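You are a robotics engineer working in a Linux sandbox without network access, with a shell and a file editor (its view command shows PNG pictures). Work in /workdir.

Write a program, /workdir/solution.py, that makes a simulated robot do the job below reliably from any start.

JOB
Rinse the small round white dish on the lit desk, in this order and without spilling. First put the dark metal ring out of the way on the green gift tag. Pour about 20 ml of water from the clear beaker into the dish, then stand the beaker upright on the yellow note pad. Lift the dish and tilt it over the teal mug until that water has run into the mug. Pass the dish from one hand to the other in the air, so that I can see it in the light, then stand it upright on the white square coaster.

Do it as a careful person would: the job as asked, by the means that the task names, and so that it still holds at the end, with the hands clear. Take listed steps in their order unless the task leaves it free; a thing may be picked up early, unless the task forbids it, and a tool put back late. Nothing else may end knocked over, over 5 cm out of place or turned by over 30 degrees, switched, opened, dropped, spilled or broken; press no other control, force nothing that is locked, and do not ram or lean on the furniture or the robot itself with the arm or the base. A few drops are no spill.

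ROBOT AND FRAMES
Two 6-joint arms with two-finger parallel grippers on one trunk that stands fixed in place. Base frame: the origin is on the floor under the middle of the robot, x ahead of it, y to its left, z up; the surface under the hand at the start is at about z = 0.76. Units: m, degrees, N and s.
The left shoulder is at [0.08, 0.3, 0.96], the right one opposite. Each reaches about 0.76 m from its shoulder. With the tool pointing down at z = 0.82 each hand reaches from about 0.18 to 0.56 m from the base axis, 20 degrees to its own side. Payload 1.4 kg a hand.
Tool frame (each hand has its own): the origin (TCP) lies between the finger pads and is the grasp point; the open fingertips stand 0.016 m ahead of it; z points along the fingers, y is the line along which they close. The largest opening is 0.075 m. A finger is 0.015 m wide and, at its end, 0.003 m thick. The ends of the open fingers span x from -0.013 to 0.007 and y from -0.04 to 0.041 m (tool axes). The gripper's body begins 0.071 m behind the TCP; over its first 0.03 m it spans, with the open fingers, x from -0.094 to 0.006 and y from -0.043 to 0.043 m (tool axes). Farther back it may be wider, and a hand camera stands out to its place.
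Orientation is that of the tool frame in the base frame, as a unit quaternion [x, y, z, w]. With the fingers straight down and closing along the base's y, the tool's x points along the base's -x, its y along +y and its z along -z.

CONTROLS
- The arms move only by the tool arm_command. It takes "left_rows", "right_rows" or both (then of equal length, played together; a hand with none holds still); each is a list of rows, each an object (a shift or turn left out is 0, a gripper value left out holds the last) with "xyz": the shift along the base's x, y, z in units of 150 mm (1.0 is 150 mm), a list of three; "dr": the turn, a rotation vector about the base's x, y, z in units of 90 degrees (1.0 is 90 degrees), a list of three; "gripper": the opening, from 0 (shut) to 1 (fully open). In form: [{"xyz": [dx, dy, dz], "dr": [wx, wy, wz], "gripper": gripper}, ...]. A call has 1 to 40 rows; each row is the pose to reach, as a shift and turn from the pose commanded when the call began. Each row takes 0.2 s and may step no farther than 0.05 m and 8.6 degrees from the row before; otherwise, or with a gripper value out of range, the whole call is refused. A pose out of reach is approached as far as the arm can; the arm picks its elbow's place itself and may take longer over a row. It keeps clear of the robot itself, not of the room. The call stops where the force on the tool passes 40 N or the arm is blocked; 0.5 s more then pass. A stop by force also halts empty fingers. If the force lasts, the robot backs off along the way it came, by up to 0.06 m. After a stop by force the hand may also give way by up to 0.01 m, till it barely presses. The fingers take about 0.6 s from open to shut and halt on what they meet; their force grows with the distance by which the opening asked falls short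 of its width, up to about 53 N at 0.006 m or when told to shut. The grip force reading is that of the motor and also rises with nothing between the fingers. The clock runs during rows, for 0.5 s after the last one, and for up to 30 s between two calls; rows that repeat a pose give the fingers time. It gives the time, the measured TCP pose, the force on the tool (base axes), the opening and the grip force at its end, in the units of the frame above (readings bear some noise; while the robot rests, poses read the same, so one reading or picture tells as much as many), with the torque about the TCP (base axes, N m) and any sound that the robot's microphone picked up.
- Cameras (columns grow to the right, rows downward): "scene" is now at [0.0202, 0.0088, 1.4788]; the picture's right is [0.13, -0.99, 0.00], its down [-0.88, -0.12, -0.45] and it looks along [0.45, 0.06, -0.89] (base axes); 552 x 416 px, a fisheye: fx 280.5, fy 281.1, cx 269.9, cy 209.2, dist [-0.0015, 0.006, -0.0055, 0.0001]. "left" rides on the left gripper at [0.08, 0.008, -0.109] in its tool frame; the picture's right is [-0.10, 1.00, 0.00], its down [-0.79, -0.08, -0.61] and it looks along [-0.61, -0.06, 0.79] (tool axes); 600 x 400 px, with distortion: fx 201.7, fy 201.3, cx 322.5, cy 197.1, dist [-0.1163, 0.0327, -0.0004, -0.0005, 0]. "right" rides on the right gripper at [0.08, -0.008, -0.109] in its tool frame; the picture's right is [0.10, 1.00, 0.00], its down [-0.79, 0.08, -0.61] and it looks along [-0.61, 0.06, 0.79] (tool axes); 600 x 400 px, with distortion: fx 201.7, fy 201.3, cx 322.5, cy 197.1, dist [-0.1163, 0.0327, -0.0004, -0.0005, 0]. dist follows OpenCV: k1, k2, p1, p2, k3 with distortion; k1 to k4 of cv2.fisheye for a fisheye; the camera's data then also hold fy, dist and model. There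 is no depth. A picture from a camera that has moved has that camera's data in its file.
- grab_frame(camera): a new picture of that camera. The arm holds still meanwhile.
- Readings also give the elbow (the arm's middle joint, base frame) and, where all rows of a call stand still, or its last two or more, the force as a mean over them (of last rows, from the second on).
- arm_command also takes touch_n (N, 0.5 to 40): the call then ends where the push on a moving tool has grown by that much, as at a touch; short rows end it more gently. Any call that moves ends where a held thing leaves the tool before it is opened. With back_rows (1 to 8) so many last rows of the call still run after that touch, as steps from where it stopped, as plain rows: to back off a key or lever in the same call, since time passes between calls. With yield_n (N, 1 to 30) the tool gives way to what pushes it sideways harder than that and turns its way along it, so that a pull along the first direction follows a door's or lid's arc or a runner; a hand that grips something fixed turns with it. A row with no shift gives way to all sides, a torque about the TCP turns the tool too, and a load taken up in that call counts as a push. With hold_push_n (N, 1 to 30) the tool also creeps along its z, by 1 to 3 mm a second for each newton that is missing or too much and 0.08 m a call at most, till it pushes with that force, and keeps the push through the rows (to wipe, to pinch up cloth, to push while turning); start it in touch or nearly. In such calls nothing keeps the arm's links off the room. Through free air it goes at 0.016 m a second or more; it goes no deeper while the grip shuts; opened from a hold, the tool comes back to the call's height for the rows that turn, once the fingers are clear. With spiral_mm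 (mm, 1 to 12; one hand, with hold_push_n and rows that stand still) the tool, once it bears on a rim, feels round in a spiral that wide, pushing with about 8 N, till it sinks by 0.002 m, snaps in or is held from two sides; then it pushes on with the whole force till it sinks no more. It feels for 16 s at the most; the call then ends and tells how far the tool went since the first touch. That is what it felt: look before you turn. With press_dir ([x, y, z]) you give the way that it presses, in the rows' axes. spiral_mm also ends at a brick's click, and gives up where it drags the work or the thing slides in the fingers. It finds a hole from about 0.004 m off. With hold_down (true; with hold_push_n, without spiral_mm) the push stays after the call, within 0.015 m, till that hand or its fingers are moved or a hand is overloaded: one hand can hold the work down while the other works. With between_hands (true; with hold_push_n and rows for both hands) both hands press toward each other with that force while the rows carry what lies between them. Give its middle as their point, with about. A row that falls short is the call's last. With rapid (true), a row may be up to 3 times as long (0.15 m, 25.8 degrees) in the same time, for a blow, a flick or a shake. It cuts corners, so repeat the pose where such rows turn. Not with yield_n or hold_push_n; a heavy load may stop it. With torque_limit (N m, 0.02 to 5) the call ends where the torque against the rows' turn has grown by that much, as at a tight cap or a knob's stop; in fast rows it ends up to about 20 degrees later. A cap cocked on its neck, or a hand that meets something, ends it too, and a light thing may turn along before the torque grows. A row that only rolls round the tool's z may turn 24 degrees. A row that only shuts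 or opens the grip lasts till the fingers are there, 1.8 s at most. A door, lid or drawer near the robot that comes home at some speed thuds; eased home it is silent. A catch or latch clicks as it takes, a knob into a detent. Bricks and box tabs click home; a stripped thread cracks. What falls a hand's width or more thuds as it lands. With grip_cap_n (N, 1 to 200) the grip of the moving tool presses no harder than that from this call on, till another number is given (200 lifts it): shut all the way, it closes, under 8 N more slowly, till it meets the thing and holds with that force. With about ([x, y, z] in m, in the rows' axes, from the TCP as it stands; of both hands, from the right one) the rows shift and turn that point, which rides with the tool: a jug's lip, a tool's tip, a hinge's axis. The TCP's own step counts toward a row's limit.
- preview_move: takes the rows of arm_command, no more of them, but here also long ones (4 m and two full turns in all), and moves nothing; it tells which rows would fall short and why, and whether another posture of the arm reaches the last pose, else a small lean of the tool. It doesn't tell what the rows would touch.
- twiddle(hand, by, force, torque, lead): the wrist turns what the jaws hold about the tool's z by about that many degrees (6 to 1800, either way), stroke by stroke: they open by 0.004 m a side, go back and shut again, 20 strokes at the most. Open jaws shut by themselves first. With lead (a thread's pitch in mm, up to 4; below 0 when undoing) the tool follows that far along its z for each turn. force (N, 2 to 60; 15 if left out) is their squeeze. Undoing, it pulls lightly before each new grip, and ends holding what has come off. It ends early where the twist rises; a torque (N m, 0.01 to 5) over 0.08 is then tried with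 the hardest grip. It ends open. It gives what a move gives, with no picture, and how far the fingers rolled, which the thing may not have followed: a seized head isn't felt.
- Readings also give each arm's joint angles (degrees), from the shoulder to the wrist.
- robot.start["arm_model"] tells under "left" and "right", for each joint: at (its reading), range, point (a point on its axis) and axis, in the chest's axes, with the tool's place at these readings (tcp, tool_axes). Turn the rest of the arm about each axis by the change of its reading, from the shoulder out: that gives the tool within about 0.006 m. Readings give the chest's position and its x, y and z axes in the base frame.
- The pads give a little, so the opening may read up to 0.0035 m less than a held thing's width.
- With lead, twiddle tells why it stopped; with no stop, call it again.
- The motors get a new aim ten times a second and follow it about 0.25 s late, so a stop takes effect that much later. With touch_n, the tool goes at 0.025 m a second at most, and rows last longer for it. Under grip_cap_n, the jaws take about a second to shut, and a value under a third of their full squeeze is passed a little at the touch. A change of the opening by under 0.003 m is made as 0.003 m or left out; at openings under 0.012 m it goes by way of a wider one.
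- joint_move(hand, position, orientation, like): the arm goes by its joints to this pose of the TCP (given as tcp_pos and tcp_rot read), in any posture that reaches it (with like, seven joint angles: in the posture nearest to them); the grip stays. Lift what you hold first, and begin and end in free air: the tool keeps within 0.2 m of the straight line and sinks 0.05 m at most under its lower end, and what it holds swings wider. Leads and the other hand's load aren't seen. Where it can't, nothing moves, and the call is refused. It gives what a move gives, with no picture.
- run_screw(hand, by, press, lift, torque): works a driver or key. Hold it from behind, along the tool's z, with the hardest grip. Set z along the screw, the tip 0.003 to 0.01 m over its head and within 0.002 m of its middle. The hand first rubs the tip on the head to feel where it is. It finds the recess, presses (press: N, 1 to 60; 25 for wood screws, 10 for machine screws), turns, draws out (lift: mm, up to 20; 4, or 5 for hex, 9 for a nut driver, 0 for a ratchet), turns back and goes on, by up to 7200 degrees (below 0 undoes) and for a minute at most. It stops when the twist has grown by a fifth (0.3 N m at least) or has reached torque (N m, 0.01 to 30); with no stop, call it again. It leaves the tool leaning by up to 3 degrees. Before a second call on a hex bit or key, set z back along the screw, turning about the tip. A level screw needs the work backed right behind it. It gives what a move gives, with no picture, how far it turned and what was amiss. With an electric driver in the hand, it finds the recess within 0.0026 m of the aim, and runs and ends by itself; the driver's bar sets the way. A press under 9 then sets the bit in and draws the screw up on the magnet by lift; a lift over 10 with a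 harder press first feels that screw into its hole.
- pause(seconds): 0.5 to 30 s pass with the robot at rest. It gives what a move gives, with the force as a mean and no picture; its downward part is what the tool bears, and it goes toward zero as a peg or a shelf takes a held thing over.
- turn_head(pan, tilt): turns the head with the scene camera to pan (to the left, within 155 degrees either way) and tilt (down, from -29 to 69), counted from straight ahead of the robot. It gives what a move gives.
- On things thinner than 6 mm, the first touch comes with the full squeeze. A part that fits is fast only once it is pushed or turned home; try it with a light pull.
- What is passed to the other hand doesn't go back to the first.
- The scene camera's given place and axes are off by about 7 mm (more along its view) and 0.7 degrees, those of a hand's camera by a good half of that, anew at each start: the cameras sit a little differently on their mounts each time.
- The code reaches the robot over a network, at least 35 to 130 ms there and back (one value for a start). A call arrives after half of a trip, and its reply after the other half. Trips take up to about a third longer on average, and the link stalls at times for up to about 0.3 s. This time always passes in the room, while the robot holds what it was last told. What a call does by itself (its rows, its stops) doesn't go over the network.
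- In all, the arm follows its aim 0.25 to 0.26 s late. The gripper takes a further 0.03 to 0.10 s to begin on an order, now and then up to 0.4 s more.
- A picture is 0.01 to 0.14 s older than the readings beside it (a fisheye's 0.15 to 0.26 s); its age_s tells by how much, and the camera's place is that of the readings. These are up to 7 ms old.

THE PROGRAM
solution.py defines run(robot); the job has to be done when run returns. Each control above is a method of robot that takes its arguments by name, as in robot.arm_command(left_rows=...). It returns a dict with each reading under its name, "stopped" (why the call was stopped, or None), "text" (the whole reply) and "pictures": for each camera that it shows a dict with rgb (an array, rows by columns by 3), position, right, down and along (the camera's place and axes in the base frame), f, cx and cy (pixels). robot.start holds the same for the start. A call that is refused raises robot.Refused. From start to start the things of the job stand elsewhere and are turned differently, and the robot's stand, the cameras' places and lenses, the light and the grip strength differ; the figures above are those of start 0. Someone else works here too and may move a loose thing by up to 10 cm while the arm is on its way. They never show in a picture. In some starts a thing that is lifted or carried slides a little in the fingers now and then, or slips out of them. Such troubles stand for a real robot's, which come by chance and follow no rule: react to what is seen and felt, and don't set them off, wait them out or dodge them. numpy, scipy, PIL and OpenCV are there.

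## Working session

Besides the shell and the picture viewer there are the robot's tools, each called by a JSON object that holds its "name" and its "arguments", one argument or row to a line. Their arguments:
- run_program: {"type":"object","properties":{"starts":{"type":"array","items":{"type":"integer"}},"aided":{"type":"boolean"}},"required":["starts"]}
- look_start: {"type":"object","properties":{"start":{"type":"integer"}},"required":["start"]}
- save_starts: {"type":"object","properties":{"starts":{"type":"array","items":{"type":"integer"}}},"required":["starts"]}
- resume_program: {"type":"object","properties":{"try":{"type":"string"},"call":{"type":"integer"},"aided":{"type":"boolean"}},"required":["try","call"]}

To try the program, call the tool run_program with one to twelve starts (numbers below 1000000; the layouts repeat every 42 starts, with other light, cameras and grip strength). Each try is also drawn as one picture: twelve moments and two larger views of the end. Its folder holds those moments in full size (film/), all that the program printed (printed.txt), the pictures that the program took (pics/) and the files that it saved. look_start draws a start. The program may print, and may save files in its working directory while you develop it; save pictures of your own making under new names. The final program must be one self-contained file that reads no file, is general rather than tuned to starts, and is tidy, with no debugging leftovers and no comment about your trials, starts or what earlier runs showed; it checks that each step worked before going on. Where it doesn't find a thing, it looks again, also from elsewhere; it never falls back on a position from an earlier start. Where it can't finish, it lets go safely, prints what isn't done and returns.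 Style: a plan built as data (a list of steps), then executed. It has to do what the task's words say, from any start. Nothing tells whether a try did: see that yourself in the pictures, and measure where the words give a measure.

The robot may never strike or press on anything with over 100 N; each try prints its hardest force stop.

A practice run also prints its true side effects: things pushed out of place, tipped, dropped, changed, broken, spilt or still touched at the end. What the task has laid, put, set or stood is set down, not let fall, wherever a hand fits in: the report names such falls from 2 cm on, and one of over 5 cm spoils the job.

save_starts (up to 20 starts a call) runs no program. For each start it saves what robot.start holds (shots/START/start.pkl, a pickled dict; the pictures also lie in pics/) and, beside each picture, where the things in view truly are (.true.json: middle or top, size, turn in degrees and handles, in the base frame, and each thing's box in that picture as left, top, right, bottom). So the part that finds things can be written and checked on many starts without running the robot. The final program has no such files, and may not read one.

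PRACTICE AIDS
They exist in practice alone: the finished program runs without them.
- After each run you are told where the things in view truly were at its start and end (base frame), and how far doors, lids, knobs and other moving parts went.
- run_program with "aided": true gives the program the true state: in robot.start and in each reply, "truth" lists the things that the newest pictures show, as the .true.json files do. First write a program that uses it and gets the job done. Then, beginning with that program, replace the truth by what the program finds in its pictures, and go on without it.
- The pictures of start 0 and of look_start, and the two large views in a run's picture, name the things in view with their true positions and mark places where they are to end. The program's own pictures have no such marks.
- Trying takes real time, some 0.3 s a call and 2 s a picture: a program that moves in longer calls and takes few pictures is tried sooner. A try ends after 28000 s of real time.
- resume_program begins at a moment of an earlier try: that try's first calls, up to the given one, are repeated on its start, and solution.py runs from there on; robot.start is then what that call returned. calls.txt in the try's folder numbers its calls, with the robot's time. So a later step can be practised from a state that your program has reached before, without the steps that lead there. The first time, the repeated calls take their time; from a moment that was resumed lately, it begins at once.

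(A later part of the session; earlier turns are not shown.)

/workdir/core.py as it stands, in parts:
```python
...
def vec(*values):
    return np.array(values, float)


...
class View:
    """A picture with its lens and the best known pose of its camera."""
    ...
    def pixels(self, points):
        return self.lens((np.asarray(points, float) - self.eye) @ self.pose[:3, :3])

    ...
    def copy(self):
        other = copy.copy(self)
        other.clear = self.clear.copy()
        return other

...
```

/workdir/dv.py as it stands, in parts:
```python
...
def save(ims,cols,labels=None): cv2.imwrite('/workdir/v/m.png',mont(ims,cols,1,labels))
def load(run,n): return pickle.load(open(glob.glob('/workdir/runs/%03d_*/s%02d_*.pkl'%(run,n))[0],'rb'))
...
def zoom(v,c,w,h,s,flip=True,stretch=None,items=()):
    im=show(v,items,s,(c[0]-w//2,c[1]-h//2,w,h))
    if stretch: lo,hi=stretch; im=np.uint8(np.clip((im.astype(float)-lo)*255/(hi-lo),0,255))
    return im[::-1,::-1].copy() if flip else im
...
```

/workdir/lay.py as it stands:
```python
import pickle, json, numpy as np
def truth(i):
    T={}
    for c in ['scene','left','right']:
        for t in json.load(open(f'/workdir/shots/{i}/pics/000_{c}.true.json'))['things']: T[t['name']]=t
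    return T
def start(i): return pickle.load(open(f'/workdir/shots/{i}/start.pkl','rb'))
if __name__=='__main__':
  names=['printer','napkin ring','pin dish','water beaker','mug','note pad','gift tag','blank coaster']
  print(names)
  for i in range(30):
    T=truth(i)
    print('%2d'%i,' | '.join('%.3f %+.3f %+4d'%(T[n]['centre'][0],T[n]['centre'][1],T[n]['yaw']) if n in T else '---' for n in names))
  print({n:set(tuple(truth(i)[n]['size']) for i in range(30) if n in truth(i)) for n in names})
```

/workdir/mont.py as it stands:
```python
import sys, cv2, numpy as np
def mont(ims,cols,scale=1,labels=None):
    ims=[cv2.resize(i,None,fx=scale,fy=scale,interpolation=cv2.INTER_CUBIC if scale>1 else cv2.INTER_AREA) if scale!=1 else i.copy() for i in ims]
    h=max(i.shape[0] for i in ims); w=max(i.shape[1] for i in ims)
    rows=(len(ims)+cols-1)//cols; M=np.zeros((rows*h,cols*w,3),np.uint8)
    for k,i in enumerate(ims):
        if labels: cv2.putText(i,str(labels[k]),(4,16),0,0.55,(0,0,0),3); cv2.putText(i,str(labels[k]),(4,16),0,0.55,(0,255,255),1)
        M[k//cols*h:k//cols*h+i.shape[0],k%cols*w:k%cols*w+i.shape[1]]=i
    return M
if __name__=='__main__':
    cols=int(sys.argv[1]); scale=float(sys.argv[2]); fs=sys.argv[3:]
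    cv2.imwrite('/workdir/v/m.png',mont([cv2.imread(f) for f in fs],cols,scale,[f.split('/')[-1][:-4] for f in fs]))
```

{"name": "run_program", "arguments": {
  "starts": [36,37,38,39,40,41]
}}

```text
start 36: the program ran to its end; ended at 246 s after 137 calls; force stops 0; side effects: none; picture: runs/051_start36/film.png
truly, at the start (base frame, m): napkin ring middle [0.47, -0.07, 0.773], turned -90.0 degrees; gift tag middle [0.583, -0.086, 0.761], turned 91.0 degrees; water beaker middle [0.47, 0.07, 0.815], turned -90.0 degrees; pin dish middle [0.47, -0.07, 0.773], turned -90.0 degrees; note pad middle [0.579, -0.012, 0.766], turned -80.0 degrees; mug middle [0.485, -0.245, 0.807], turned 71.0 degrees; blank coaster middle [0.695, -0.042, 0.762], turned 82.0 degrees; copy paper stack middle [0.587, 0.26, 0.776], turned -90.0 degrees; desk light switch middle [0.638, -0.258, 0.866], slid to 0.012 (shut 0.0, open 0.012); bookplate middle [0.55, -0.5, 0.761], turned -94.0 degrees; printer test page button middle [0.68, 0.365, 0.912], slid to -0.0 (shut 0.0, open 0.002); folded glasses middle [0.48, 0.56, 0.781], turned -140.0 degrees; computer power button middle [0.538, 0.6, 0.874], slid to -0.0 (shut 0.0, open 0.002); desk top drawer middle [0.597, 0.123, 0.663], slid to 0.0 (shut 0.0, open 0.368); printer middle [0.661, 0.26, 0.834], turned -90.0 degrees; stapler head middle [0.518, -0.64, 0.808], turned to -0.0 degrees (shut 0.0, open 12.0)
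truly, at the end (base frame, m): napkin ring middle [0.585, -0.094, 0.77], turned -90.0 degrees; gift tag middle [0.583, -0.086, 0.761], turned 91.0 degrees; water beaker middle [0.582, -0.013, 0.827], turned -97.0 degrees; pin dish middle [0.699, -0.04, 0.777], turned -140.0 degrees; note pad middle [0.579, -0.012, 0.766], turned -80.0 degrees; mug middle [0.485, -0.245, 0.807], turned 71.0 degrees; blank coaster middle [0.695, -0.042, 0.762], turned 82.0 degrees; bookplate middle [0.55, -0.5, 0.761], turned -94.0 degrees; copy paper stack middle [0.587, 0.26, 0.776], turned -90.0 degrees; printer test page button middle [0.68, 0.365, 0.912], slid to -0.0 (shut 0.0, open 0.002); printer power button middle [0.68, 0.395, 0.912], slid to -0.0 (shut 0.0, open 0.002); stapler head middle [0.518, -0.64, 0.808], turned to -0.0 degrees (shut 0.0, open 12.0); stapler middle [0.52, -0.64, 0.78], turned -90.0 degrees
truly, parts that move: desk light switch slides from 0 (shut) to 12 (open) mm: 12 at the start, 12 to 12 on the way, 12 at the end; printer test page button slides from 0 (shut) to 2 (open) mm: -0 at the start, -0 to -0 on the way, -0 at the end; computer power button slides from 0 (shut) to 2 (open) mm: -0 at the start, -0 to -0 on the way, -0 at the end; desk top drawer slides from 0 (shut) to 368 (open) mm: 0 at the start, 0 to 0 on the way, 0 at the end; stapler head turns from 0 (shut) to 12 (open) degrees: -0 at the start, -0 to -0 on the way, -0 at the end; desk middle drawer slides from 0 (shut) to 368 (open) mm: 0 at the start, 0 to 0 on the way, 0 at the end; printer toner lid turns from 0 (shut) to 80 (open) degrees: -0 at the start, -0 to -0 on the way, -0 at the end; printer power button slides from 0 (shut) to 2 (open) mm: -0 at the start, -0 to -0 on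 the way, -0 at the end
The job is done.

start 37: the program ran to its end; ended at 270 s after 150 calls; force stops 0; side effects: none; picture: runs/051_start37/film.png
truly, at the start (base frame, m): napkin ring middle [0.42, 0.03, 0.773], turned -90.0 degrees; gift tag middle [0.6, 0.062, 0.761], turned 91.0 degrees; water beaker middle [0.369, 0.133, 0.815], turned -89.0 degrees; pin dish middle [0.42, 0.03, 0.773], turned -90.0 degrees; note pad middle [0.515, 0.165, 0.766], turned -90.0 degrees; mug middle [0.493, -0.146, 0.807], turned 80.0 degrees; blank coaster middle [0.618, -0.035, 0.762], turned 4.0 degrees; copy paper stack middle [0.537, 0.36, 0.776], turned -90.0 degrees; bookplate middle [0.5, -0.4, 0.761], turned -94.0 degrees; desk light switch middle [0.588, -0.158, 0.866], slid to 0.012 (shut 0.0, open 0.012); stapler head middle [0.468, -0.54, 0.808], turned to -0.0 degrees (shut 0.0, open 12.0); stapler middle [0.47, -0.54, 0.78], turned -90.0 degrees; desk top drawer middle [0.547, 0.223, 0.663], slid to 0.0 (shut 0.0, open 0.368); printer test page button middle [0.63, 0.465, 0.912], slid to -0.0 (shut 0.0, open 0.002); printer power button middle [0.63, 0.495, 0.912], slid to -0.0 (shut 0.0, open 0.002); printer middle [0.611, 0.36, 0.834], turned -90.0 degrees
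truly, at the end (base frame, m): napkin ring middle [0.605, 0.065, 0.77], turned -108.0 degrees; gift tag middle [0.6, 0.062, 0.761], turned 91.0 degrees; water beaker middle [0.517, 0.166, 0.827], turned -46.0 degrees; pin dish middle [0.617, -0.037, 0.777], turned -1.0 degrees; note pad middle [0.515, 0.165, 0.766], turned -90.0 degrees; mug middle [0.493, -0.146, 0.807], turned 80.0 degrees; blank coaster middle [0.618, -0.035, 0.762], turned 3.0 degrees; stapler head middle [0.468, -0.54, 0.808], turned to -0.0 degrees (shut 0.0, open 12.0); bookplate middle [0.5, -0.4, 0.761], turned -94.0 degrees; copy paper stack middle [0.537, 0.36, 0.776], turned -90.0 degrees; stapler middle [0.47, -0.54, 0.78], turned -90.0 degrees; printer test page button middle [0.63, 0.465, 0.912], slid to -0.0 (shut 0.0, open 0.002); printer power button middle [0.63, 0.495, 0.912], slid to -0.0 (shut 0.0, open 0.002); hole punch lever middle [0.487, -0.67, 0.883], turned to -0.0 degrees (shut 0.0, open 32.0); desk light switch middle [0.588, -0.158, 0.866], slid to 0.012 (shut 0.0, open 0.012); hole punch ram middle [0.51, -0.67, 0.797], slid to -0.0 (shut 0.0, open 0.016)
truly, parts that move: desk light switch slides from 0 (shut) to 12 (open) mm: 12 at the start, 12 to 12 on the way, 12 at the end; stapler head turns from 0 (shut) to 12 (open) degrees: -0 at the start, -0 to -0 on the way, -0 at the end; desk top drawer slides from 0 (shut) to 368 (open) mm: 0 at the start, 0 to 0 on the way, 0 at the end; printer test page button slides from 0 (shut) to 2 (open) mm: -0 at the start, -0 to -0 on the way, -0 at the end; printer power button slides from 0 (shut) to 2 (open) mm: -0 at the start, -0 to -0 on the way, -0 at the end; hole punch lever turns from 0 (shut) to 32 (open) degrees: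 -0 at the start, -0 to -0 on the way, -0 at the end; hole punch ram slides from 0 (shut) to 16 (open) mm: -0 at the start, -0 to -0 on the way, -0 at the end; desk middle drawer slides from 0 (shut) to 368 (open) mm: 0 at the start, 0 to 0 on the way, 0 at the end
Setback in 'pour 20 ml into the dish': the left arm was stopped: stopped in row 6 (left hand): the held thing left the tool; the commanded pose is now the measured one.
The job is done.

start 38: the program ran to its end; ended at 251 s after 140 calls; force stops 0; side effects: none; picture: runs/051_start38/film.png
truly, at the start (base frame, m): napkin ring middle [0.47, 0.03, 0.773], turned -90.0 degrees; gift tag middle [0.586, 0.059, 0.761], turned 125.0 degrees; water beaker middle [0.47, 0.17, 0.815], turned -90.0 degrees; pin dish middle [0.47, 0.03, 0.773], turned -90.0 degrees; note pad middle [0.565, 0.165, 0.766], turned -90.0 degrees; mug middle [0.517, -0.131, 0.807], turned 48.0 degrees; blank coaster middle [0.717, -0.055, 0.762], turned -149.0 degrees; bookplate middle [0.55, -0.4, 0.761], turned -94.0 degrees; copy paper stack middle [0.587, 0.36, 0.776], turned -90.0 degrees; stapler head middle [0.518, -0.54, 0.808], turned to -0.0 degrees (shut 0.0, open 12.0); desk light switch middle [0.638, -0.158, 0.866], slid to 0.012 (shut 0.0, open 0.012); stapler middle [0.52, -0.54, 0.78], turned -90.0 degrees; desk top drawer middle [0.597, 0.223, 0.663], slid to 0.0 (shut 0.0, open 0.368); printer power button middle [0.68, 0.495, 0.912], slid to -0.0 (shut 0.0, open 0.002); printer middle [0.661, 0.36, 0.834], turned -90.0 degrees; folded receipt middle [0.75, -0.4, 0.761], turned -87.0 degrees
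truly, at the end (base frame, m): napkin ring middle [0.589, 0.061, 0.77], turned -83.0 degrees; gift tag middle [0.586, 0.059, 0.761], turned 125.0 degrees; water beaker middle [0.567, 0.165, 0.827], turned -86.0 degrees; pin dish middle [0.717, -0.055, 0.777], turned 139.0 degrees; note pad middle [0.565, 0.165, 0.766], turned -90.0 degrees; mug middle [0.517, -0.131, 0.807], turned 48.0 degrees; blank coaster middle [0.717, -0.055, 0.762], turned -149.0 degrees; stapler head middle [0.518, -0.54, 0.808], turned to -0.0 degrees (shut 0.0, open 12.0); bookplate middle [0.55, -0.4, 0.761], turned -94.0 degrees; stapler middle [0.52, -0.54, 0.78], turned -90.0 degrees; copy paper stack middle [0.587, 0.36, 0.776], turned -90.0 degrees; hole punch lever middle [0.537, -0.67, 0.883], turned to -0.0 degrees (shut 0.0, open 32.0); printer test page button middle [0.68, 0.465, 0.912], slid to -0.0 (shut 0.0, open 0.002); printer power button middle [0.68, 0.495, 0.912], slid to -0.0 (shut 0.0, open 0.002); hole punch ram middle [0.56, -0.67, 0.797], slid to -0.0 (shut 0.0, open 0.016); hole punch middle [0.55, -0.67, 0.791], turned -90.0 degrees
truly, parts that move: stapler head turns from 0 (shut) to 12 (open) degrees: -0 at the start, -0 to -0 on the way, -0 at the end; desk light switch slides from 0 (shut) to 12 (open) mm: 12 at the start, 12 to 12 on the way, 12 at the end; desk top drawer slides from 0 (shut) to 368 (open) mm: 0 at the start, 0 to 0 on the way, 0 at the end; printer power button slides from 0 (shut) to 2 (open) mm: -0 at the start, -0 to -0 on the way, -0 at the end; hole punch lever turns from 0 (shut) to 32 (open) degrees: -0 at the start, -0 to -0 on the way, -0 at the end; hole punch ram slides from 0 (shut) to 16 (open) mm: -0 at the start, -0 to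 -0 on the way, -0 at the end; desk middle drawer slides from 0 (shut) to 368 (open) mm: 0 at the start, 0 to 0 on the way, 0 at the end; printer test page button slides from 0 (shut) to 2 (open) mm: -0 at the start, -0 to -0 on the way, -0 at the end
The job is done.

start 39: the program ran to its end; ended at 349 s after 189 calls; force stops 0; side effects: none; picture: runs/051_start39/film.png
truly, at the start (base frame, m): napkin ring middle [0.47, -0.02, 0.773], turned -90.0 degrees; gift tag middle [0.691, 0.094, 0.761], turned -87.0 degrees; water beaker middle [0.433, 0.086, 0.815], turned 68.0 degrees; pin dish middle [0.47, -0.02, 0.773], turned -90.0 degrees; note pad middle [0.565, 0.115, 0.766], turned -90.0 degrees; mug middle [0.466, -0.187, 0.807], turned -41.0 degrees; blank coaster middle [0.66, -0.151, 0.762], turned 81.0 degrees; copy paper stack middle [0.587, 0.31, 0.776], turned -90.0 degrees; bookplate middle [0.55, -0.45, 0.761], turned -94.0 degrees; desk light switch middle [0.638, -0.208, 0.866], slid to 0.012 (shut 0.0, open 0.012); printer test page button middle [0.68, 0.415, 0.912], slid to -0.0 (shut 0.0, open 0.002); printer power button middle [0.68, 0.445, 0.912], slid to -0.0 (shut 0.0, open 0.002); stapler head middle [0.518, -0.59, 0.808], turned to -0.0 degrees (shut 0.0, open 12.0); desk top drawer middle [0.597, 0.173, 0.663], slid to 0.0 (shut 0.0, open 0.368); stapler middle [0.52, -0.59, 0.78], turned -90.0 degrees; folded glasses middle [0.48, 0.61, 0.781], turned -140.0 degrees
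truly, at the end (base frame, m): napkin ring middle [0.682, 0.089, 0.77], turned -75.0 degrees; gift tag middle [0.691, 0.094, 0.761], turned -87.0 degrees; water beaker middle [0.569, 0.113, 0.827], turned 74.0 degrees; pin dish middle [0.664, -0.149, 0.777], turned 154.0 degrees; note pad middle [0.565, 0.115, 0.766], turned -90.0 degrees; mug middle [0.466, -0.187, 0.807], turned -41.0 degrees; blank coaster middle [0.66, -0.151, 0.762], turned 81.0 degrees; bookplate middle [0.55, -0.45, 0.761], turned -94.0 degrees; stapler head middle [0.518, -0.59, 0.808], turned to -0.0 degrees (shut 0.0, open 12.0); copy paper stack middle [0.587, 0.31, 0.776], turned -90.0 degrees; stapler middle [0.52, -0.59, 0.78], turned -90.0 degrees; printer test page button middle [0.68, 0.415, 0.912], slid to -0.0 (shut 0.0, open 0.002); printer power button middle [0.68, 0.445, 0.912], slid to -0.0 (shut 0.0, open 0.002); hole punch lever middle [0.537, -0.72, 0.883], turned to -0.0 degrees (shut 0.0, open 32.0)
truly, parts that move: desk light switch slides from 0 (shut) to 12 (open) mm: 12 at the start, 12 to 12 on the way, 12 at the end; printer test page button slides from 0 (shut) to 2 (open) mm: -0 at the start, -0 to -0 on the way, -0 at the end; printer power button slides from 0 (shut) to 2 (open) mm: -0 at the start, -0 to -0 on the way, -0 at the end; stapler head turns from 0 (shut) to 12 (open) degrees: -0 at the start, -0 to -0 on the way, -0 at the end; desk top drawer slides from 0 (shut) to 368 (open) mm: 0 at the start, 0 to 0 on the way, 0 at the end; hole punch lever turns from 0 (shut) to 32 (open) degrees: -0 at the start, -0 to -0 on the way, -0 at the end; desk middle drawer slides from 0 (shut) to 368 (open) mm: 0 at the start, 0 to 0 on the way, 0 at the end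; computer power button slides from 0 (shut) to 2 (open) mm: -0 at the start, -0 to -0 on the way, -0 at the end
Setback in 'stand the dish on the coaster': the coaster is not where it was.
Setback in 'stand the dish on the coaster': the coaster is not where it was.
Setback in 'check that everything stands in its place': there is no room to take the ring to the tag.
Setback in 'check that everything stands in its place': there is no room to take the ring to the tag.
Setback in 'check that everything stands in its place': there is no room to take the ring to the tag.
Setback in 'check that everything stands in its place': there is no room to take the ring to the tag.
Setback in 'check that everything stands in its place': there is no room to take the ring to the tag.
Setback in 'check that everything stands in its place': there is no room to take the ring to the tag.
Setback in 'check that everything stands in its place': there is no room to take the ring to the tag.
Not done: check that everything stands in its place.

start 40: the program ran to its end; ended at 236 s after 132 calls; force stops 0; side effects: none; picture: runs/051_start40/film.png
truly, at the start (base frame, m): napkin ring middle [0.47, 0.08, 0.773], turned -90.0 degrees; gift tag middle [0.665, 0.121, 0.761], turned 87.0 degrees; water beaker middle [0.461, 0.191, 0.815], turned -2.0 degrees; pin dish middle [0.47, 0.08, 0.773], turned -90.0 degrees; note pad middle [0.565, 0.215, 0.766], turned -90.0 degrees; mug middle [0.513, -0.115, 0.807], turned -5.0 degrees; blank coaster middle [0.656, -0.046, 0.762], turned -9.0 degrees; bookplate middle [0.55, -0.35, 0.761], turned -94.0 degrees; stapler head middle [0.518, -0.49, 0.808], turned to -0.0 degrees (shut 0.0, open 12.0); copy paper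 stack middle [0.587, 0.41, 0.776], turned -90.0 degrees; stapler middle [0.52, -0.49, 0.78], turned -90.0 degrees; desk top drawer middle [0.597, 0.273, 0.663], slid to 0.0 (shut 0.0, open 0.368); desk light switch middle [0.638, -0.108, 0.866], slid to 0.012 (shut 0.0, open 0.012); hole punch lever middle [0.537, -0.62, 0.883], turned to -0.0 degrees (shut 0.0, open 32.0); printer test page button middle [0.68, 0.515, 0.912], slid to -0.0 (shut 0.0, open 0.002); hole punch ram middle [0.56, -0.62, 0.797], slid to -0.0 (shut 0.0, open 0.016)
truly, at the end (base frame, m): napkin ring middle [0.671, 0.121, 0.77], turned -116.0 degrees; gift tag middle [0.665, 0.121, 0.761], turned 87.0 degrees; water beaker middle [0.568, 0.217, 0.827], turned 24.0 degrees; pin dish middle [0.655, -0.046, 0.777], turned -5.0 degrees; note pad middle [0.565, 0.215, 0.766], turned -90.0 degrees; mug middle [0.513, -0.115, 0.807], turned -5.0 degrees; blank coaster middle [0.655, -0.044, 0.762], turned -10.0 degrees; stapler head middle [0.518, -0.49, 0.808], turned to -0.0 degrees (shut 0.0, open 12.0); bookplate middle [0.55, -0.35, 0.761], turned -94.0 degrees; stapler middle [0.52, -0.49, 0.78], turned -90.0 degrees; copy paper stack middle [0.587, 0.41, 0.776], turned -90.0 degrees; hole punch lever middle [0.537, -0.62, 0.883], turned to -0.0 degrees (shut 0.0, open 32.0); hole punch ram middle [0.56, -0.62, 0.797], slid to -0.0 (shut 0.0, open 0.016); printer test page button middle [0.68, 0.515, 0.912], slid to -0.0 (shut 0.0, open 0.002); hole punch middle [0.55, -0.62, 0.791], turned -90.0 degrees; printer power button middle [0.68, 0.545, 0.912], slid to -0.0 (shut 0.0, open 0.002)
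truly, parts that move: stapler head turns from 0 (shut) to 12 (open) degrees: -0 at the start, -0 to -0 on the way, -0 at the end; desk top drawer slides from 0 (shut) to 368 (open) mm: 0 at the start, 0 to 0 on the way, 0 at the end; desk light switch slides from 0 (shut) to 12 (open) mm: 12 at the start, 12 to 12 on the way, 12 at the end; hole punch lever turns from 0 (shut) to 32 (open) degrees: -0 at the start, -0 to -0 on the way, -0 at the end; printer test page button slides from 0 (shut) to 2 (open) mm: -0 at the start, -0 to -0 on the way, -0 at the end; hole punch ram slides from 0 (shut) to 16 (open) mm: -0 at the start, -0 to -0 on the way, -0 at the end; printer power button slides from 0 (shut) to 2 (open) mm: -0 at the start, -0 to -0 on the way, -0 at the end; desk middle drawer slides from 0 (shut) to 368 (open) mm: 0 at the start, 0 to 0 on the way, 0 at the end
The job is done.

start 41: the program ran to its end; ended at 246 s after 132 calls; force stops 0; side effects: none; picture: runs/051_start41/film.png
truly, at the start (base frame, m): napkin ring middle [0.42, -0.02, 0.773], turned -90.0 degrees; gift tag middle [0.633, 0.069, 0.761], turned 172.0 degrees; water beaker middle [0.438, 0.084, 0.815], turned 178.0 degrees; pin dish middle [0.42, -0.02, 0.773], turned -90.0 degrees; note pad middle [0.536, 0.064, 0.766], turned -20.0 degrees; mug middle [0.484, -0.187, 0.807], turned 51.0 degrees; blank coaster middle [0.657, -0.103, 0.762], turned -38.0 degrees; copy paper stack middle [0.537, 0.31, 0.776], turned -90.0 degrees; desk light switch middle [0.588, -0.208, 0.866], slid to 0.012 (shut 0.0, open 0.012); bookplate middle [0.5, -0.45, 0.761], turned -94.0 degrees; printer test page button middle [0.63, 0.415, 0.912], slid to -0.0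 (shut 0.0, open 0.002); printer power button middle [0.63, 0.445, 0.912], slid to -0.0 (shut 0.0, open 0.002); desk top drawer middle [0.547, 0.173, 0.663], slid to 0.0 (shut 0.0, open 0.368); printer middle [0.611, 0.31, 0.834], turned -90.0 degrees; stapler head middle [0.468, -0.59, 0.808], turned to -0.0 degrees (shut 0.0, open 12.0); stapler middle [0.47, -0.59, 0.78], turned -90.0 degrees
truly, at the end (base frame, m): napkin ring middle [0.638, 0.073, 0.77], turned -89.0 degrees; gift tag middle [0.633, 0.069, 0.761], turned 172.0 degrees; water beaker middle [0.54, 0.063, 0.827], turned 161.0 degrees; pin dish middle [0.66, -0.103, 0.777], turned -5.0 degrees; note pad middle [0.536, 0.064, 0.766], turned -20.0 degrees; mug middle [0.484, -0.187, 0.807], turned 51.0 degrees; blank coaster middle [0.657, -0.103, 0.762], turned -38.0 degrees; bookplate middle [0.5, -0.45, 0.761], turned -94.0 degrees; stapler head middle [0.468, -0.59, 0.808], turned to -0.0 degrees (shut 0.0, open 12.0); copy paper stack middle [0.537, 0.31, 0.776], turned -90.0 degrees; stapler middle [0.47, -0.59, 0.78], turned -90.0 degrees; printer test page button middle [0.63, 0.415, 0.912], slid to -0.0 (shut 0.0, open 0.002); printer power button middle [0.63, 0.445, 0.912], slid to -0.0 (shut 0.0, open 0.002); hole punch lever middle [0.487, -0.72, 0.883], turned to -0.0 degrees (shut 0.0, open 32.0); printer middle [0.611, 0.31, 0.834], turned -90.0 degrees; hole punch ram middle [0.51, -0.72, 0.797], slid to -0.0 (shut 0.0, open 0.016)
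truly, parts that move: desk light switch slides from 0 (shut) to 12 (open) mm: 12 at the start, 12 to 12 on the way, 12 at the end; printer test page button slides from 0 (shut) to 2 (open) mm: -0 at the start, -0 to -0 on the way, -0 at the end; printer power button slides from 0 (shut) to 2 (open) mm: -0 at the start, -0 to -0 on the way, -0 at the end; desk top drawer slides from 0 (shut) to 368 (open) mm: 0 at the start, 0 to 0 on the way, 0 at the end; stapler head turns from 0 (shut) to 12 (open) degrees: -0 at the start, -0 to -0 on the way, -0 at the end; hole punch lever turns from 0 (shut) to 32 (open) degrees: -0 at the start, -0 to -0 on the way, -0 at the end; hole punch ram slides from 0 (shut) to 16 (open) mm: -0 at the start, -0 to -0 on the way, -0 at the end; desk middle drawer slides from 0 (shut) to 368 (open) mm: 0 at the start, 0 to 0 on the way, 0 at the end
The job is done.
```

View /workdir/runs/051_start39/film.png

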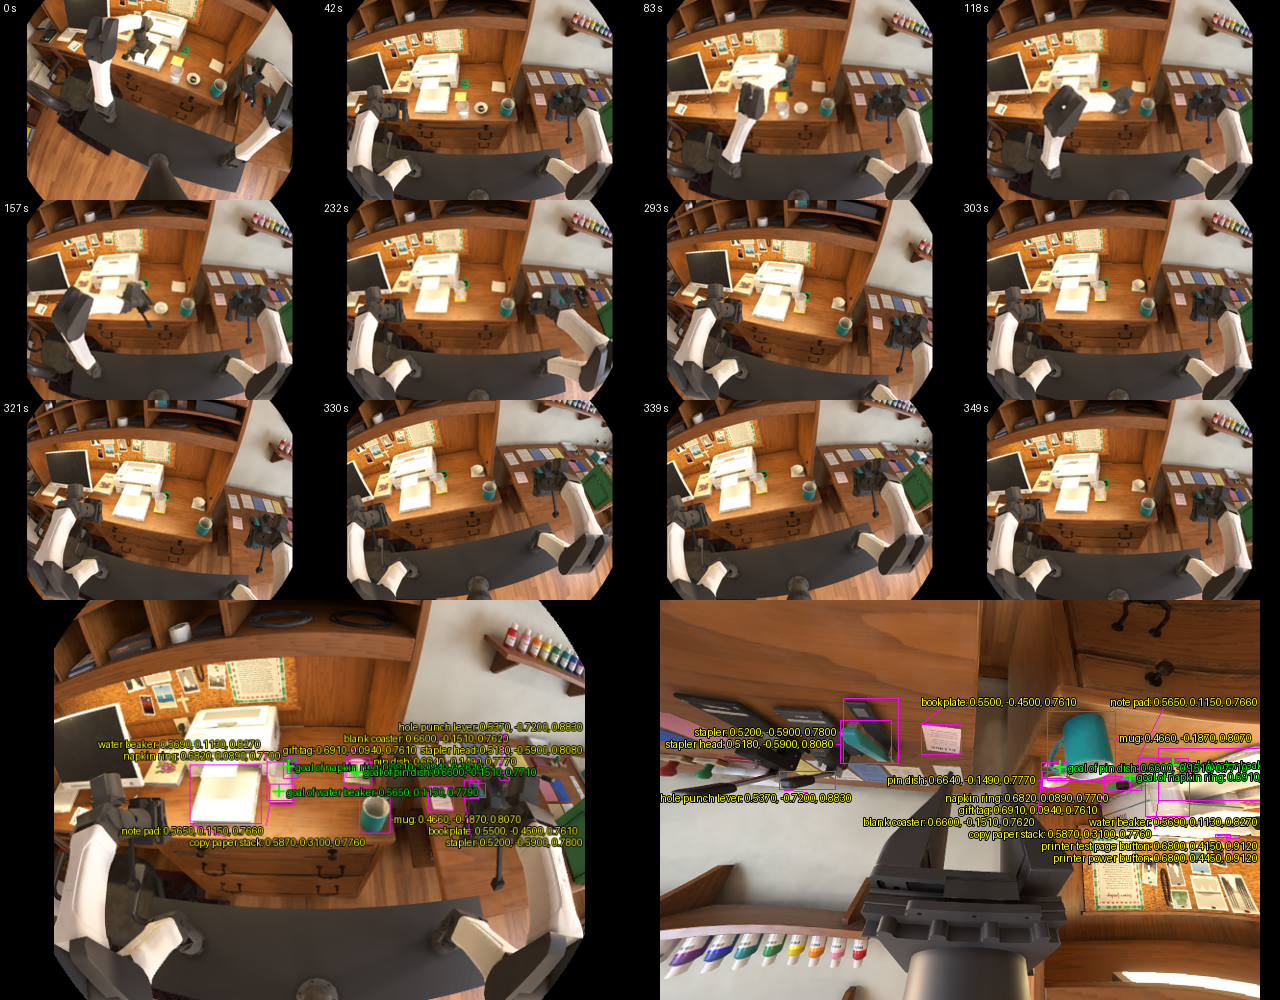

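View /workdir/runs/051_start37/film.png

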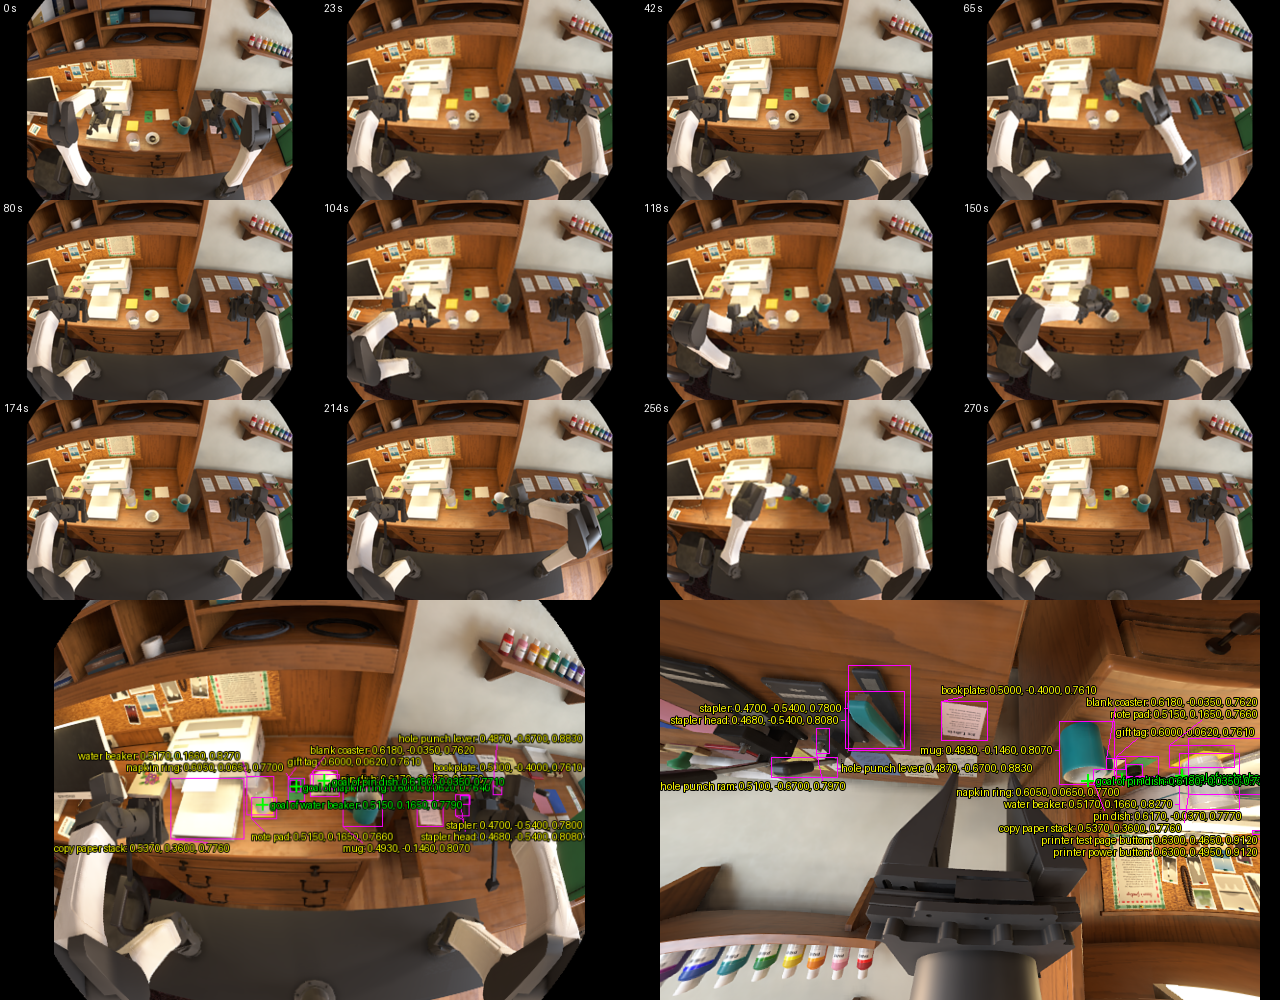

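```bash
cd /workdir; for s in 37 39; do ls runs/051_start$s/pics/*.png | xargs -n1 basename | sed 's/.png//' | tr '\n' ' '; echo; done; sed -n 42,75p runs/051_start37/calls.txt | tr '\n' ';'; echo; sed -n 115,190p runs/051_start39/calls.txt | tr '\n' ';'; grep -n "^FLAT" -A3 src/p3*.py; grep -n "def spare_room" -A8 src/p*.py
```

```text
000_left 000_right 000_scene 006_scene 008_left 011_left 013_left 016_scene 018_right 021_right 024_right 026_scene 027_scene 029_right 032_right 037_right 038_scene 040_right 043_right 050_right 053_scene 054_scene 057_left 059_left 065_left 066_left 076_scene 077_scene 079_left 082_left 088_left 089_left 090_scene 092_left 094_left 097_left 104_left 105_scene 107_left 109_left 118_left 120_scene 121_scene 123_right 126_right 128_right 132_right 133_scene 135_right 137_right 142_right 143_scene 145_right 150_left 152_left 157_left 160_scene 162_left 164_left 173_left 176_scene 177_scene 
000_left 000_right 000_scene 006_scene 008_left 011_left 013_left 016_scene 018_right 021_right 024_right 026_scene 027_scene 030_left 032_left 037_left 038_scene 042_left 046_left 056_left 059_scene 060_scene 061_scene 064_left 066_left 072_left 073_left 074_scene 076_left 078_left 081_left 088_left 089_scene 091_left 093_left 100_left 103_scene 104_scene 105_scene 108_left 110_left 112_left 117_left 118_scene 120_left 122_left 127_left 128_scene 130_left 134_right 136_right 141_right 144_scene 146_right 148_right 155_scene 156_scene 158_right 160_right 166_scene 167_scene 169_right 171_right 181_right 184_scene 185_scene 186_scene 189_scene 190_scene 191_scene 194_scene 195_scene 196_scene 199_scene 200_scene 201_scene 204_scene 205_scene 206_scene 209_scene 210_scene 211_scene 214_scene 215_scene 216_scene 
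42 79.3 s arm_command;43 79.4 s grab_frame;44 79.6 s grab_frame;45 84.7 s arm_command;46 84.9 s grab_frame;47 87.3 s arm_command;48 87.4 s grab_frame;49 89.2 s arm_command;50 92.3 s arm_command;51 94.0 s arm_command;52 96.7 s arm_command;53 96.8 s grab_frame;54 97.4 s grab_frame;55 100.0 s arm_command;56 101.4 s arm_command;57 104.0 s arm_command;58 107.7 s arm_command;59 108.8 s turn_head;60 109.9 s pause;61 110.0 s grab_frame;62 110.5 s grab_frame;63 115.7 s arm_command;64 115.8 s grab_frame;65 118.2 s arm_command;66 118.3 s grab_frame;67 120.2 s arm_command;68 123.2 s arm_command;69 125.0 s arm_command;70 127.6 s arm_command;71 127.7 s grab_frame;72 128.4 s grab_frame;73 129.0 s grab_frame;74 131.6 s arm_command;75 131.7 s grab_frame;
115 204.3 s arm_command;116 205.5 s arm_command;117 206.6 s arm_command;118 209.0 s arm_command;119 209.0 s grab_frame;120 213.1 s arm_command;121 213.1 s grab_frame;122 219.4 s arm_command;123 219.4 s grab_frame;124 221.0 s pause;125 221.0 s grab_frame;126 222.8 s arm_command;127 232.3 s arm_command;128 233.4 s arm_command;129 234.5 s turn_head;130 235.5 s pause;131 235.6 s grab_frame;132 235.9 s grab_frame;133 245.0 s arm_command;134 245.1 s grab_frame;135 246.6 s pause;136 246.6 s grab_frame;137 248.5 s arm_command;138 258.4 s arm_command;139 259.6 s turn_head;140 260.6 s pause;141 260.7 s grab_frame;142 261.1 s grab_frame;143 271.3 s arm_command;144 271.4 s grab_frame;145 274.0 s arm_command;146 274.0 s grab_frame;147 275.8 s arm_command;148 277.4 s arm_command;149 279.1 s arm_command;150 280.7 s arm_command;151 281.9 s arm_command;152 283.4 s arm_command;153 285.0 s arm_command;154 287.3 s arm_command;155 287.4 s grab_frame;156 292.5 s arm_command;157 292.6 s grab_frame;158 292.7 s grab_frame;159 292.8 s grab_frame;160 301.0 s turn_head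;161 302.0 s pause;162 302.0 s grab_frame;163 302.4 s grab_frame;164 302.5 s grab_frame;165 310.6 s turn_head;166 311.6 s pause;167 311.6 s grab_frame;168 312.0 s grab_frame;169 312.1 s grab_frame;170 319.6 s turn_head;171 320.6 s pause;172 320.7 s grab_frame;173 321.0 s grab_frame;174 321.1 s grab_frame;175 328.6 s turn_head;176 329.6 s pause;177 329.7 s grab_frame;178 330.0 s grab_frame;179 330.1 s grab_frame;180 337.9 s turn_head;181 338.9 s pause;182 338.9 s grab_frame;183 339.3 s grab_frame;184 339.4 s grab_frame;185 347.5 s turn_head;186 348.5 s pause;187 348.6 s grab_frame;188 348.9 s grab_frame;189 349.1 s grab_frame;14:FLAT = {  # width, length, thickness
15-    "tag": (0.055, 0.100, 0.001),
16-    "pad": (0.076, 0.076, 0.012),
17-    "coaster": (0.095, 0.095, 0.004),
src/p3_things.py:33:def spare_room(name, support):
src/p3_things.py-34-    """How far a thing may stand from the middle of a flat support, across it and along it."""
src/p3_things.py-35-    return vec(*FLAT[support][:2]) / 2 - np.mean(ROUND[name][:2])
src/p3_things.py-36-
src/p3_things.py-37-
src/p3_things.py-38-def solid_points(name):
src/p3_things.py-39-    """Points whose hull is the thing."""
src/p3_things.py-40-    if name in FLAT:
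src/p3_things.py-41-        return np.vstack([flat_corners(name), flat_corners(name) * vec(1, 1, 0)])
```

```bash
cd /workdir; cat > t57.py <<'EOF'
from dv import *
def pic(dr,n):
    dr='runs/%s/'%dr; d=json.load(open(dr+'pics/%s.json'%n)); d['rgb']=cv2.imread(dr+'pics/%s.png'%n)[:,:,::-1].copy(); return View(d)
if __name__=='__main__':
    ims=[];lab=[]
    for n in '146_right 158_right 169_right'.split(): ims.append(pic('051_start39',n).rgb[::-1,::-1,::-1].copy()); lab.append(n)
    for n in '144_scene 155_scene 166_scene'.split():
        v=pic('051_start39',n); ims.append(zoom(v,v.pixels(vec(.62,-.03,.78)).astype(int),150,100,4,flip=False)); lab.append(n)
    for n in '065_left 079_left'.split(): ims.append(pic('051_start37',n).rgb[::-1,::-1,::-1].copy()); lab.append('37 '+n)
    v=pic('051_start37','076_scene'); ims.append(zoom(v,v.pixels(vec(.42,.08,.78)).astype(int),150,100,4,flip=False)); lab.append('37 076')
    save(ims,3,lab)
EOF
python t57.py; sed -n 1,140p src/p5*.py
```

```text
# ----------------------------------------------------------------------------
# Finding things in pictures
# ----------------------------------------------------------------------------

TINTS = {  # ranges of log(green / red) and log(blue / green)
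    "tag": ((0.2, 1.2), (-1.2, -0.33)), "mug": ((0.15, 1.5), (-0.3, 0.3)), "pad": ((-0.24, 0.1), (-2.0, -0.36)),
    "coaster": ((-0.24, 0.1), (-0.38, 0.1)), "dish": ((-0.26, 0.1), (-0.36, 0.1)), "beaker": ((-0.3, 0.1), (-0.3, 0.15)),
}
WORK_AREA = (vec(0.0, 0.0), vec(0.45, 0.44))  # on the desk, from its front right corner
DESK_EDGES = (  # corners, a point on the brighter side and the step in shade, from the same corner
    (((-0.0075, 0.6), (-0.0075, -0.001)), (0.2, 0.3), 0.2),
    (((-0.0075, -0.001), (0.19, -0.001)), (0.2, 0.3), 0.4),
    (((0.0485, 0.67), (0.0485, 0.4465), (0.2565, 0.4465)), (0.15, 0.55), 0.45),
    (((0.2565, 0.44), (0.2565, 0.394), (0.48, 0.394)), (0.35, 0.5), 0.5),
)
GLIMPSED, SEEN_WELL, SEEN_SURELY = 0.3, 0.42, 0.7


def face_points(name, eye):
    """Points of a thing that show its colour from `eye` (in the thing's frame), however it is turned."""
    if name in FLAT:
        width, _, thickness = FLAT[name]
        return np.vstack([circle(r * width, thickness, FULL_TURN[::4]) for r in (0.25, 0.42)])
    if name == "dish":
        return circle(0.033, 0.021, FULL_TURN[::2])
    foot, _, height = ROUND[name]
    facing = np.arctan2(eye[1], eye[0]) + np.linspace(-0.9, 0.9, 6)
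    return np.vstack([circle(foot, s * height, facing) for s in (0.15, 0.35, 0.55, 0.75)])


def tint_share(view, name, points):
    """For rows of points, the share of the visible ones that has the thing's colour."""
    uv = view.pixels(points)
    seen = view.visible(uv)
    ratios = np.diff(view.sample(view.log, uv), axis=-1)
    low, high = np.array(TINTS[name]).T
    slack = 0.0 if view.fisheye else 0.08  # a hand's camera shows stronger casts
    fits = ((ratios > low - slack) & (ratios < high + slack)).all(-1)
    return (fits * seen).sum(-1) / np.maximum(seen.sum(-1), 0.12 * seen.shape[-1])


def find_thing(view, name, T, shifts, turns=(0,), doubt=(0.01, 0.01, 0, 0, 0, 0)):
    """Looks for a thing at these shifts and turns from pose T. Gives its pose, a score and the covariance."""
    tint = np.ones(len(shifts))
    if name in TINTS:
        faces = carry(T, face_points(name, carry(inverse(T), view.eye)))
        tint = np.minimum(tint_share(view, name, faces + shifts[:, None]) / 0.8, 1)
    likely = np.argsort(0.01 * np.linalg.norm(shifts, axis=1) - tint)[:3000] if name in TINTS else np.arange(len(shifts))
    likely = likely[tint[likely] > 0.3]
    if not len(likely):
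        return T, 0.0, None
    tries = []
    for angle in turns:
        turned = turned_about(T, T[:3, 3], angle * UP)
        scores = search_outline(view, outlines_of(name, carry(inverse(turned), view.eye)), turned, shifts[likely]) * tint[likely]
        tries.append((scores.max(), shifted(turned, shifts[likely[scores.argmax()]]), tint[likely[scores.argmax()]]))
    _, best, best_tint = max(tries, key=lambda t: t[0])
    found, fit, covariance = fit_outline([view], lambda eye: outlines_of(name, eye), best, doubt, (3, 2, 1.5, 1.5))
    return found, fit * best_tint, covariance


def find_on_desk(view, name, corner, z=DESK_Z):
    """Searches the whole work area."""
    near, far = WORK_AREA
    shifts = grid(*[span(half, 0.004) for half in (far - near) / 2], [0])
    T = pose([*(corner[:2] + (near + far) / 2), z])
    if name not in FLAT:
        return find_thing(view, name, T, shifts)
    turns = np.arange(0, 180 if name == "tag" else 90, 7.5)
    return find_thing(view, name, T, shifts, turns, (0.01, 0.01, 0, 0, 0, 8))


def find_handle(view, mug):
    """The heading of the mug's handle; where none shows, it is behind the mug."""
    view = view.copy()
    view.hide(carry(mug, solid_points("mug")), 1)
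    bow = np.array([(0.056, 0, 0.082), (0.066, 0, 0.076), (0.071, 0, 0.066), (0.072, 0, 0.055), (0.069, 0, 0.044), (0.06, 0, 0.033)])
    headings = np.arange(0, 360, 4)
    uv = view.pixels(mug[:3, 3] + np.einsum("kij,nj->kni", about(UP, headings), bow))
    teal, seen = view.sample(view.shade("green"), uv), view.visible(uv)
    scores = (np.clip((teal + 0.05) / 0.2, -1, 1) * seen).sum(1)
    scores = sum(np.roll(scores, k) for k in (-1, 0, 1)) / 3
    return float(headings[scores.argmax()]) if scores.max() > 0.5 else heading_of(mug[:3, 3] - view.eye)


def find_desk(view):
    """The shift of the furniture (to the desk's front right corner, on the floor), and a score."""
    outlines = [Outline.polyline(np.c_[corners, np.full(len(corners), DESK_Z)], vec(*inner, DESK_Z), "white", contrast, 0.01)
                for corners, inner, contrast in DESK_EDGES]
    guess = pose(vec(0.4, -0.25, 0))
    shifts = grid(span(0.2, 0.006), span(0.25, 0.006), [0])
    guess = shifted(guess, shifts[search_outline(view, outlines, guess, shifts, 2.5).argmax()])
    shifts = grid(span(0.024, 0.003), span(0.018, 0.003), span(0.03, 0.006))
    guess = shifted(guess, shifts[search_outline(view, outlines, guess, shifts, 1.5).argmax()])
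    found, fit, _ = fit_outline([view], lambda eye: outlines, guess, (0.01, 0.01, 0.01, 0, 0, 0), (3, 2, 1.5))
    return found[:3, 3], fit


def unhidden(view, room, name, place=None):
    """The view with all that is covered which may stand between the camera and this thing."""
    view = view.copy()
    for other, T in room.things.items():
        away = T[:3, 3] - view.eye
        if other == name or other not in ROUND or away @ view.pose[:3, 2] < 0.03 or (name, other) == ("dish", "ring"):
            continue
        if (name, other) == ("ring", "dish"):
            _, top, height = ROUND["dish"]
            near = np.arctan2(-away[1], -away[0]) + np.linspace(-0.55, 0.55, 5)
            if -away[2] < 1.2 * np.hypot(*away[:2]):
                view.hide(carry(pose(T[:3, 3]), np.vstack([circle(top, height, near), circle(top, 0, near)])), 1)
        elif place is None or name in FLAT or np.hypot(*away[:2]) < np.hypot(*(place - view.eye)[:2]):
            view.hide(carry(T, solid_points(other)), 1)
            if other == "mug" and room.handle is not None:
                view.hide(T[:3, 3] + grid((0.04, 0.077), (-0.007, 0.007), (0.022, 0.088)) @ about(UP, room.handle).T, 1)
    return view


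def share_in_sight(view, name, T):
    return view.visible(view.pixels(carry(T, solid_points(name)))).mean()


def plainly_gone(view, name, T):
    """Whether a good part of the thing's place is in sight, and not in the thing's colour."""
    faces = carry(T, face_points(name, carry(inverse(T), view.eye)))
    return view.visible(view.pixels(faces)).mean() > 0.3 and tint_share(view, name, faces) < 0.5


def find_in_hand(view, name, in_tool):
    """Finds a held thing, which may have slid or swung between the pads. The view is posed in tool axes.

    Gives its pose in the tool and a score. The known pose stays unless another fits clearly better.
    """
    def outlines(eye):
        return [o.carried(guess) for o in outlines_of(name, carry(inverse(guess), eye))]

    shifts, swings = grid(span(0.014, 0.002), [0], span(0.014, 0.002)), span(24, 3)
    guess, enough = in_tool, {"ring": SEEN_SURELY, "dish": 0.6, "beaker": SEEN_WELL}[name]
    best = in_tool, fit_outline([view], outlines, pose(), np.zeros(6), (2,))[1]
```

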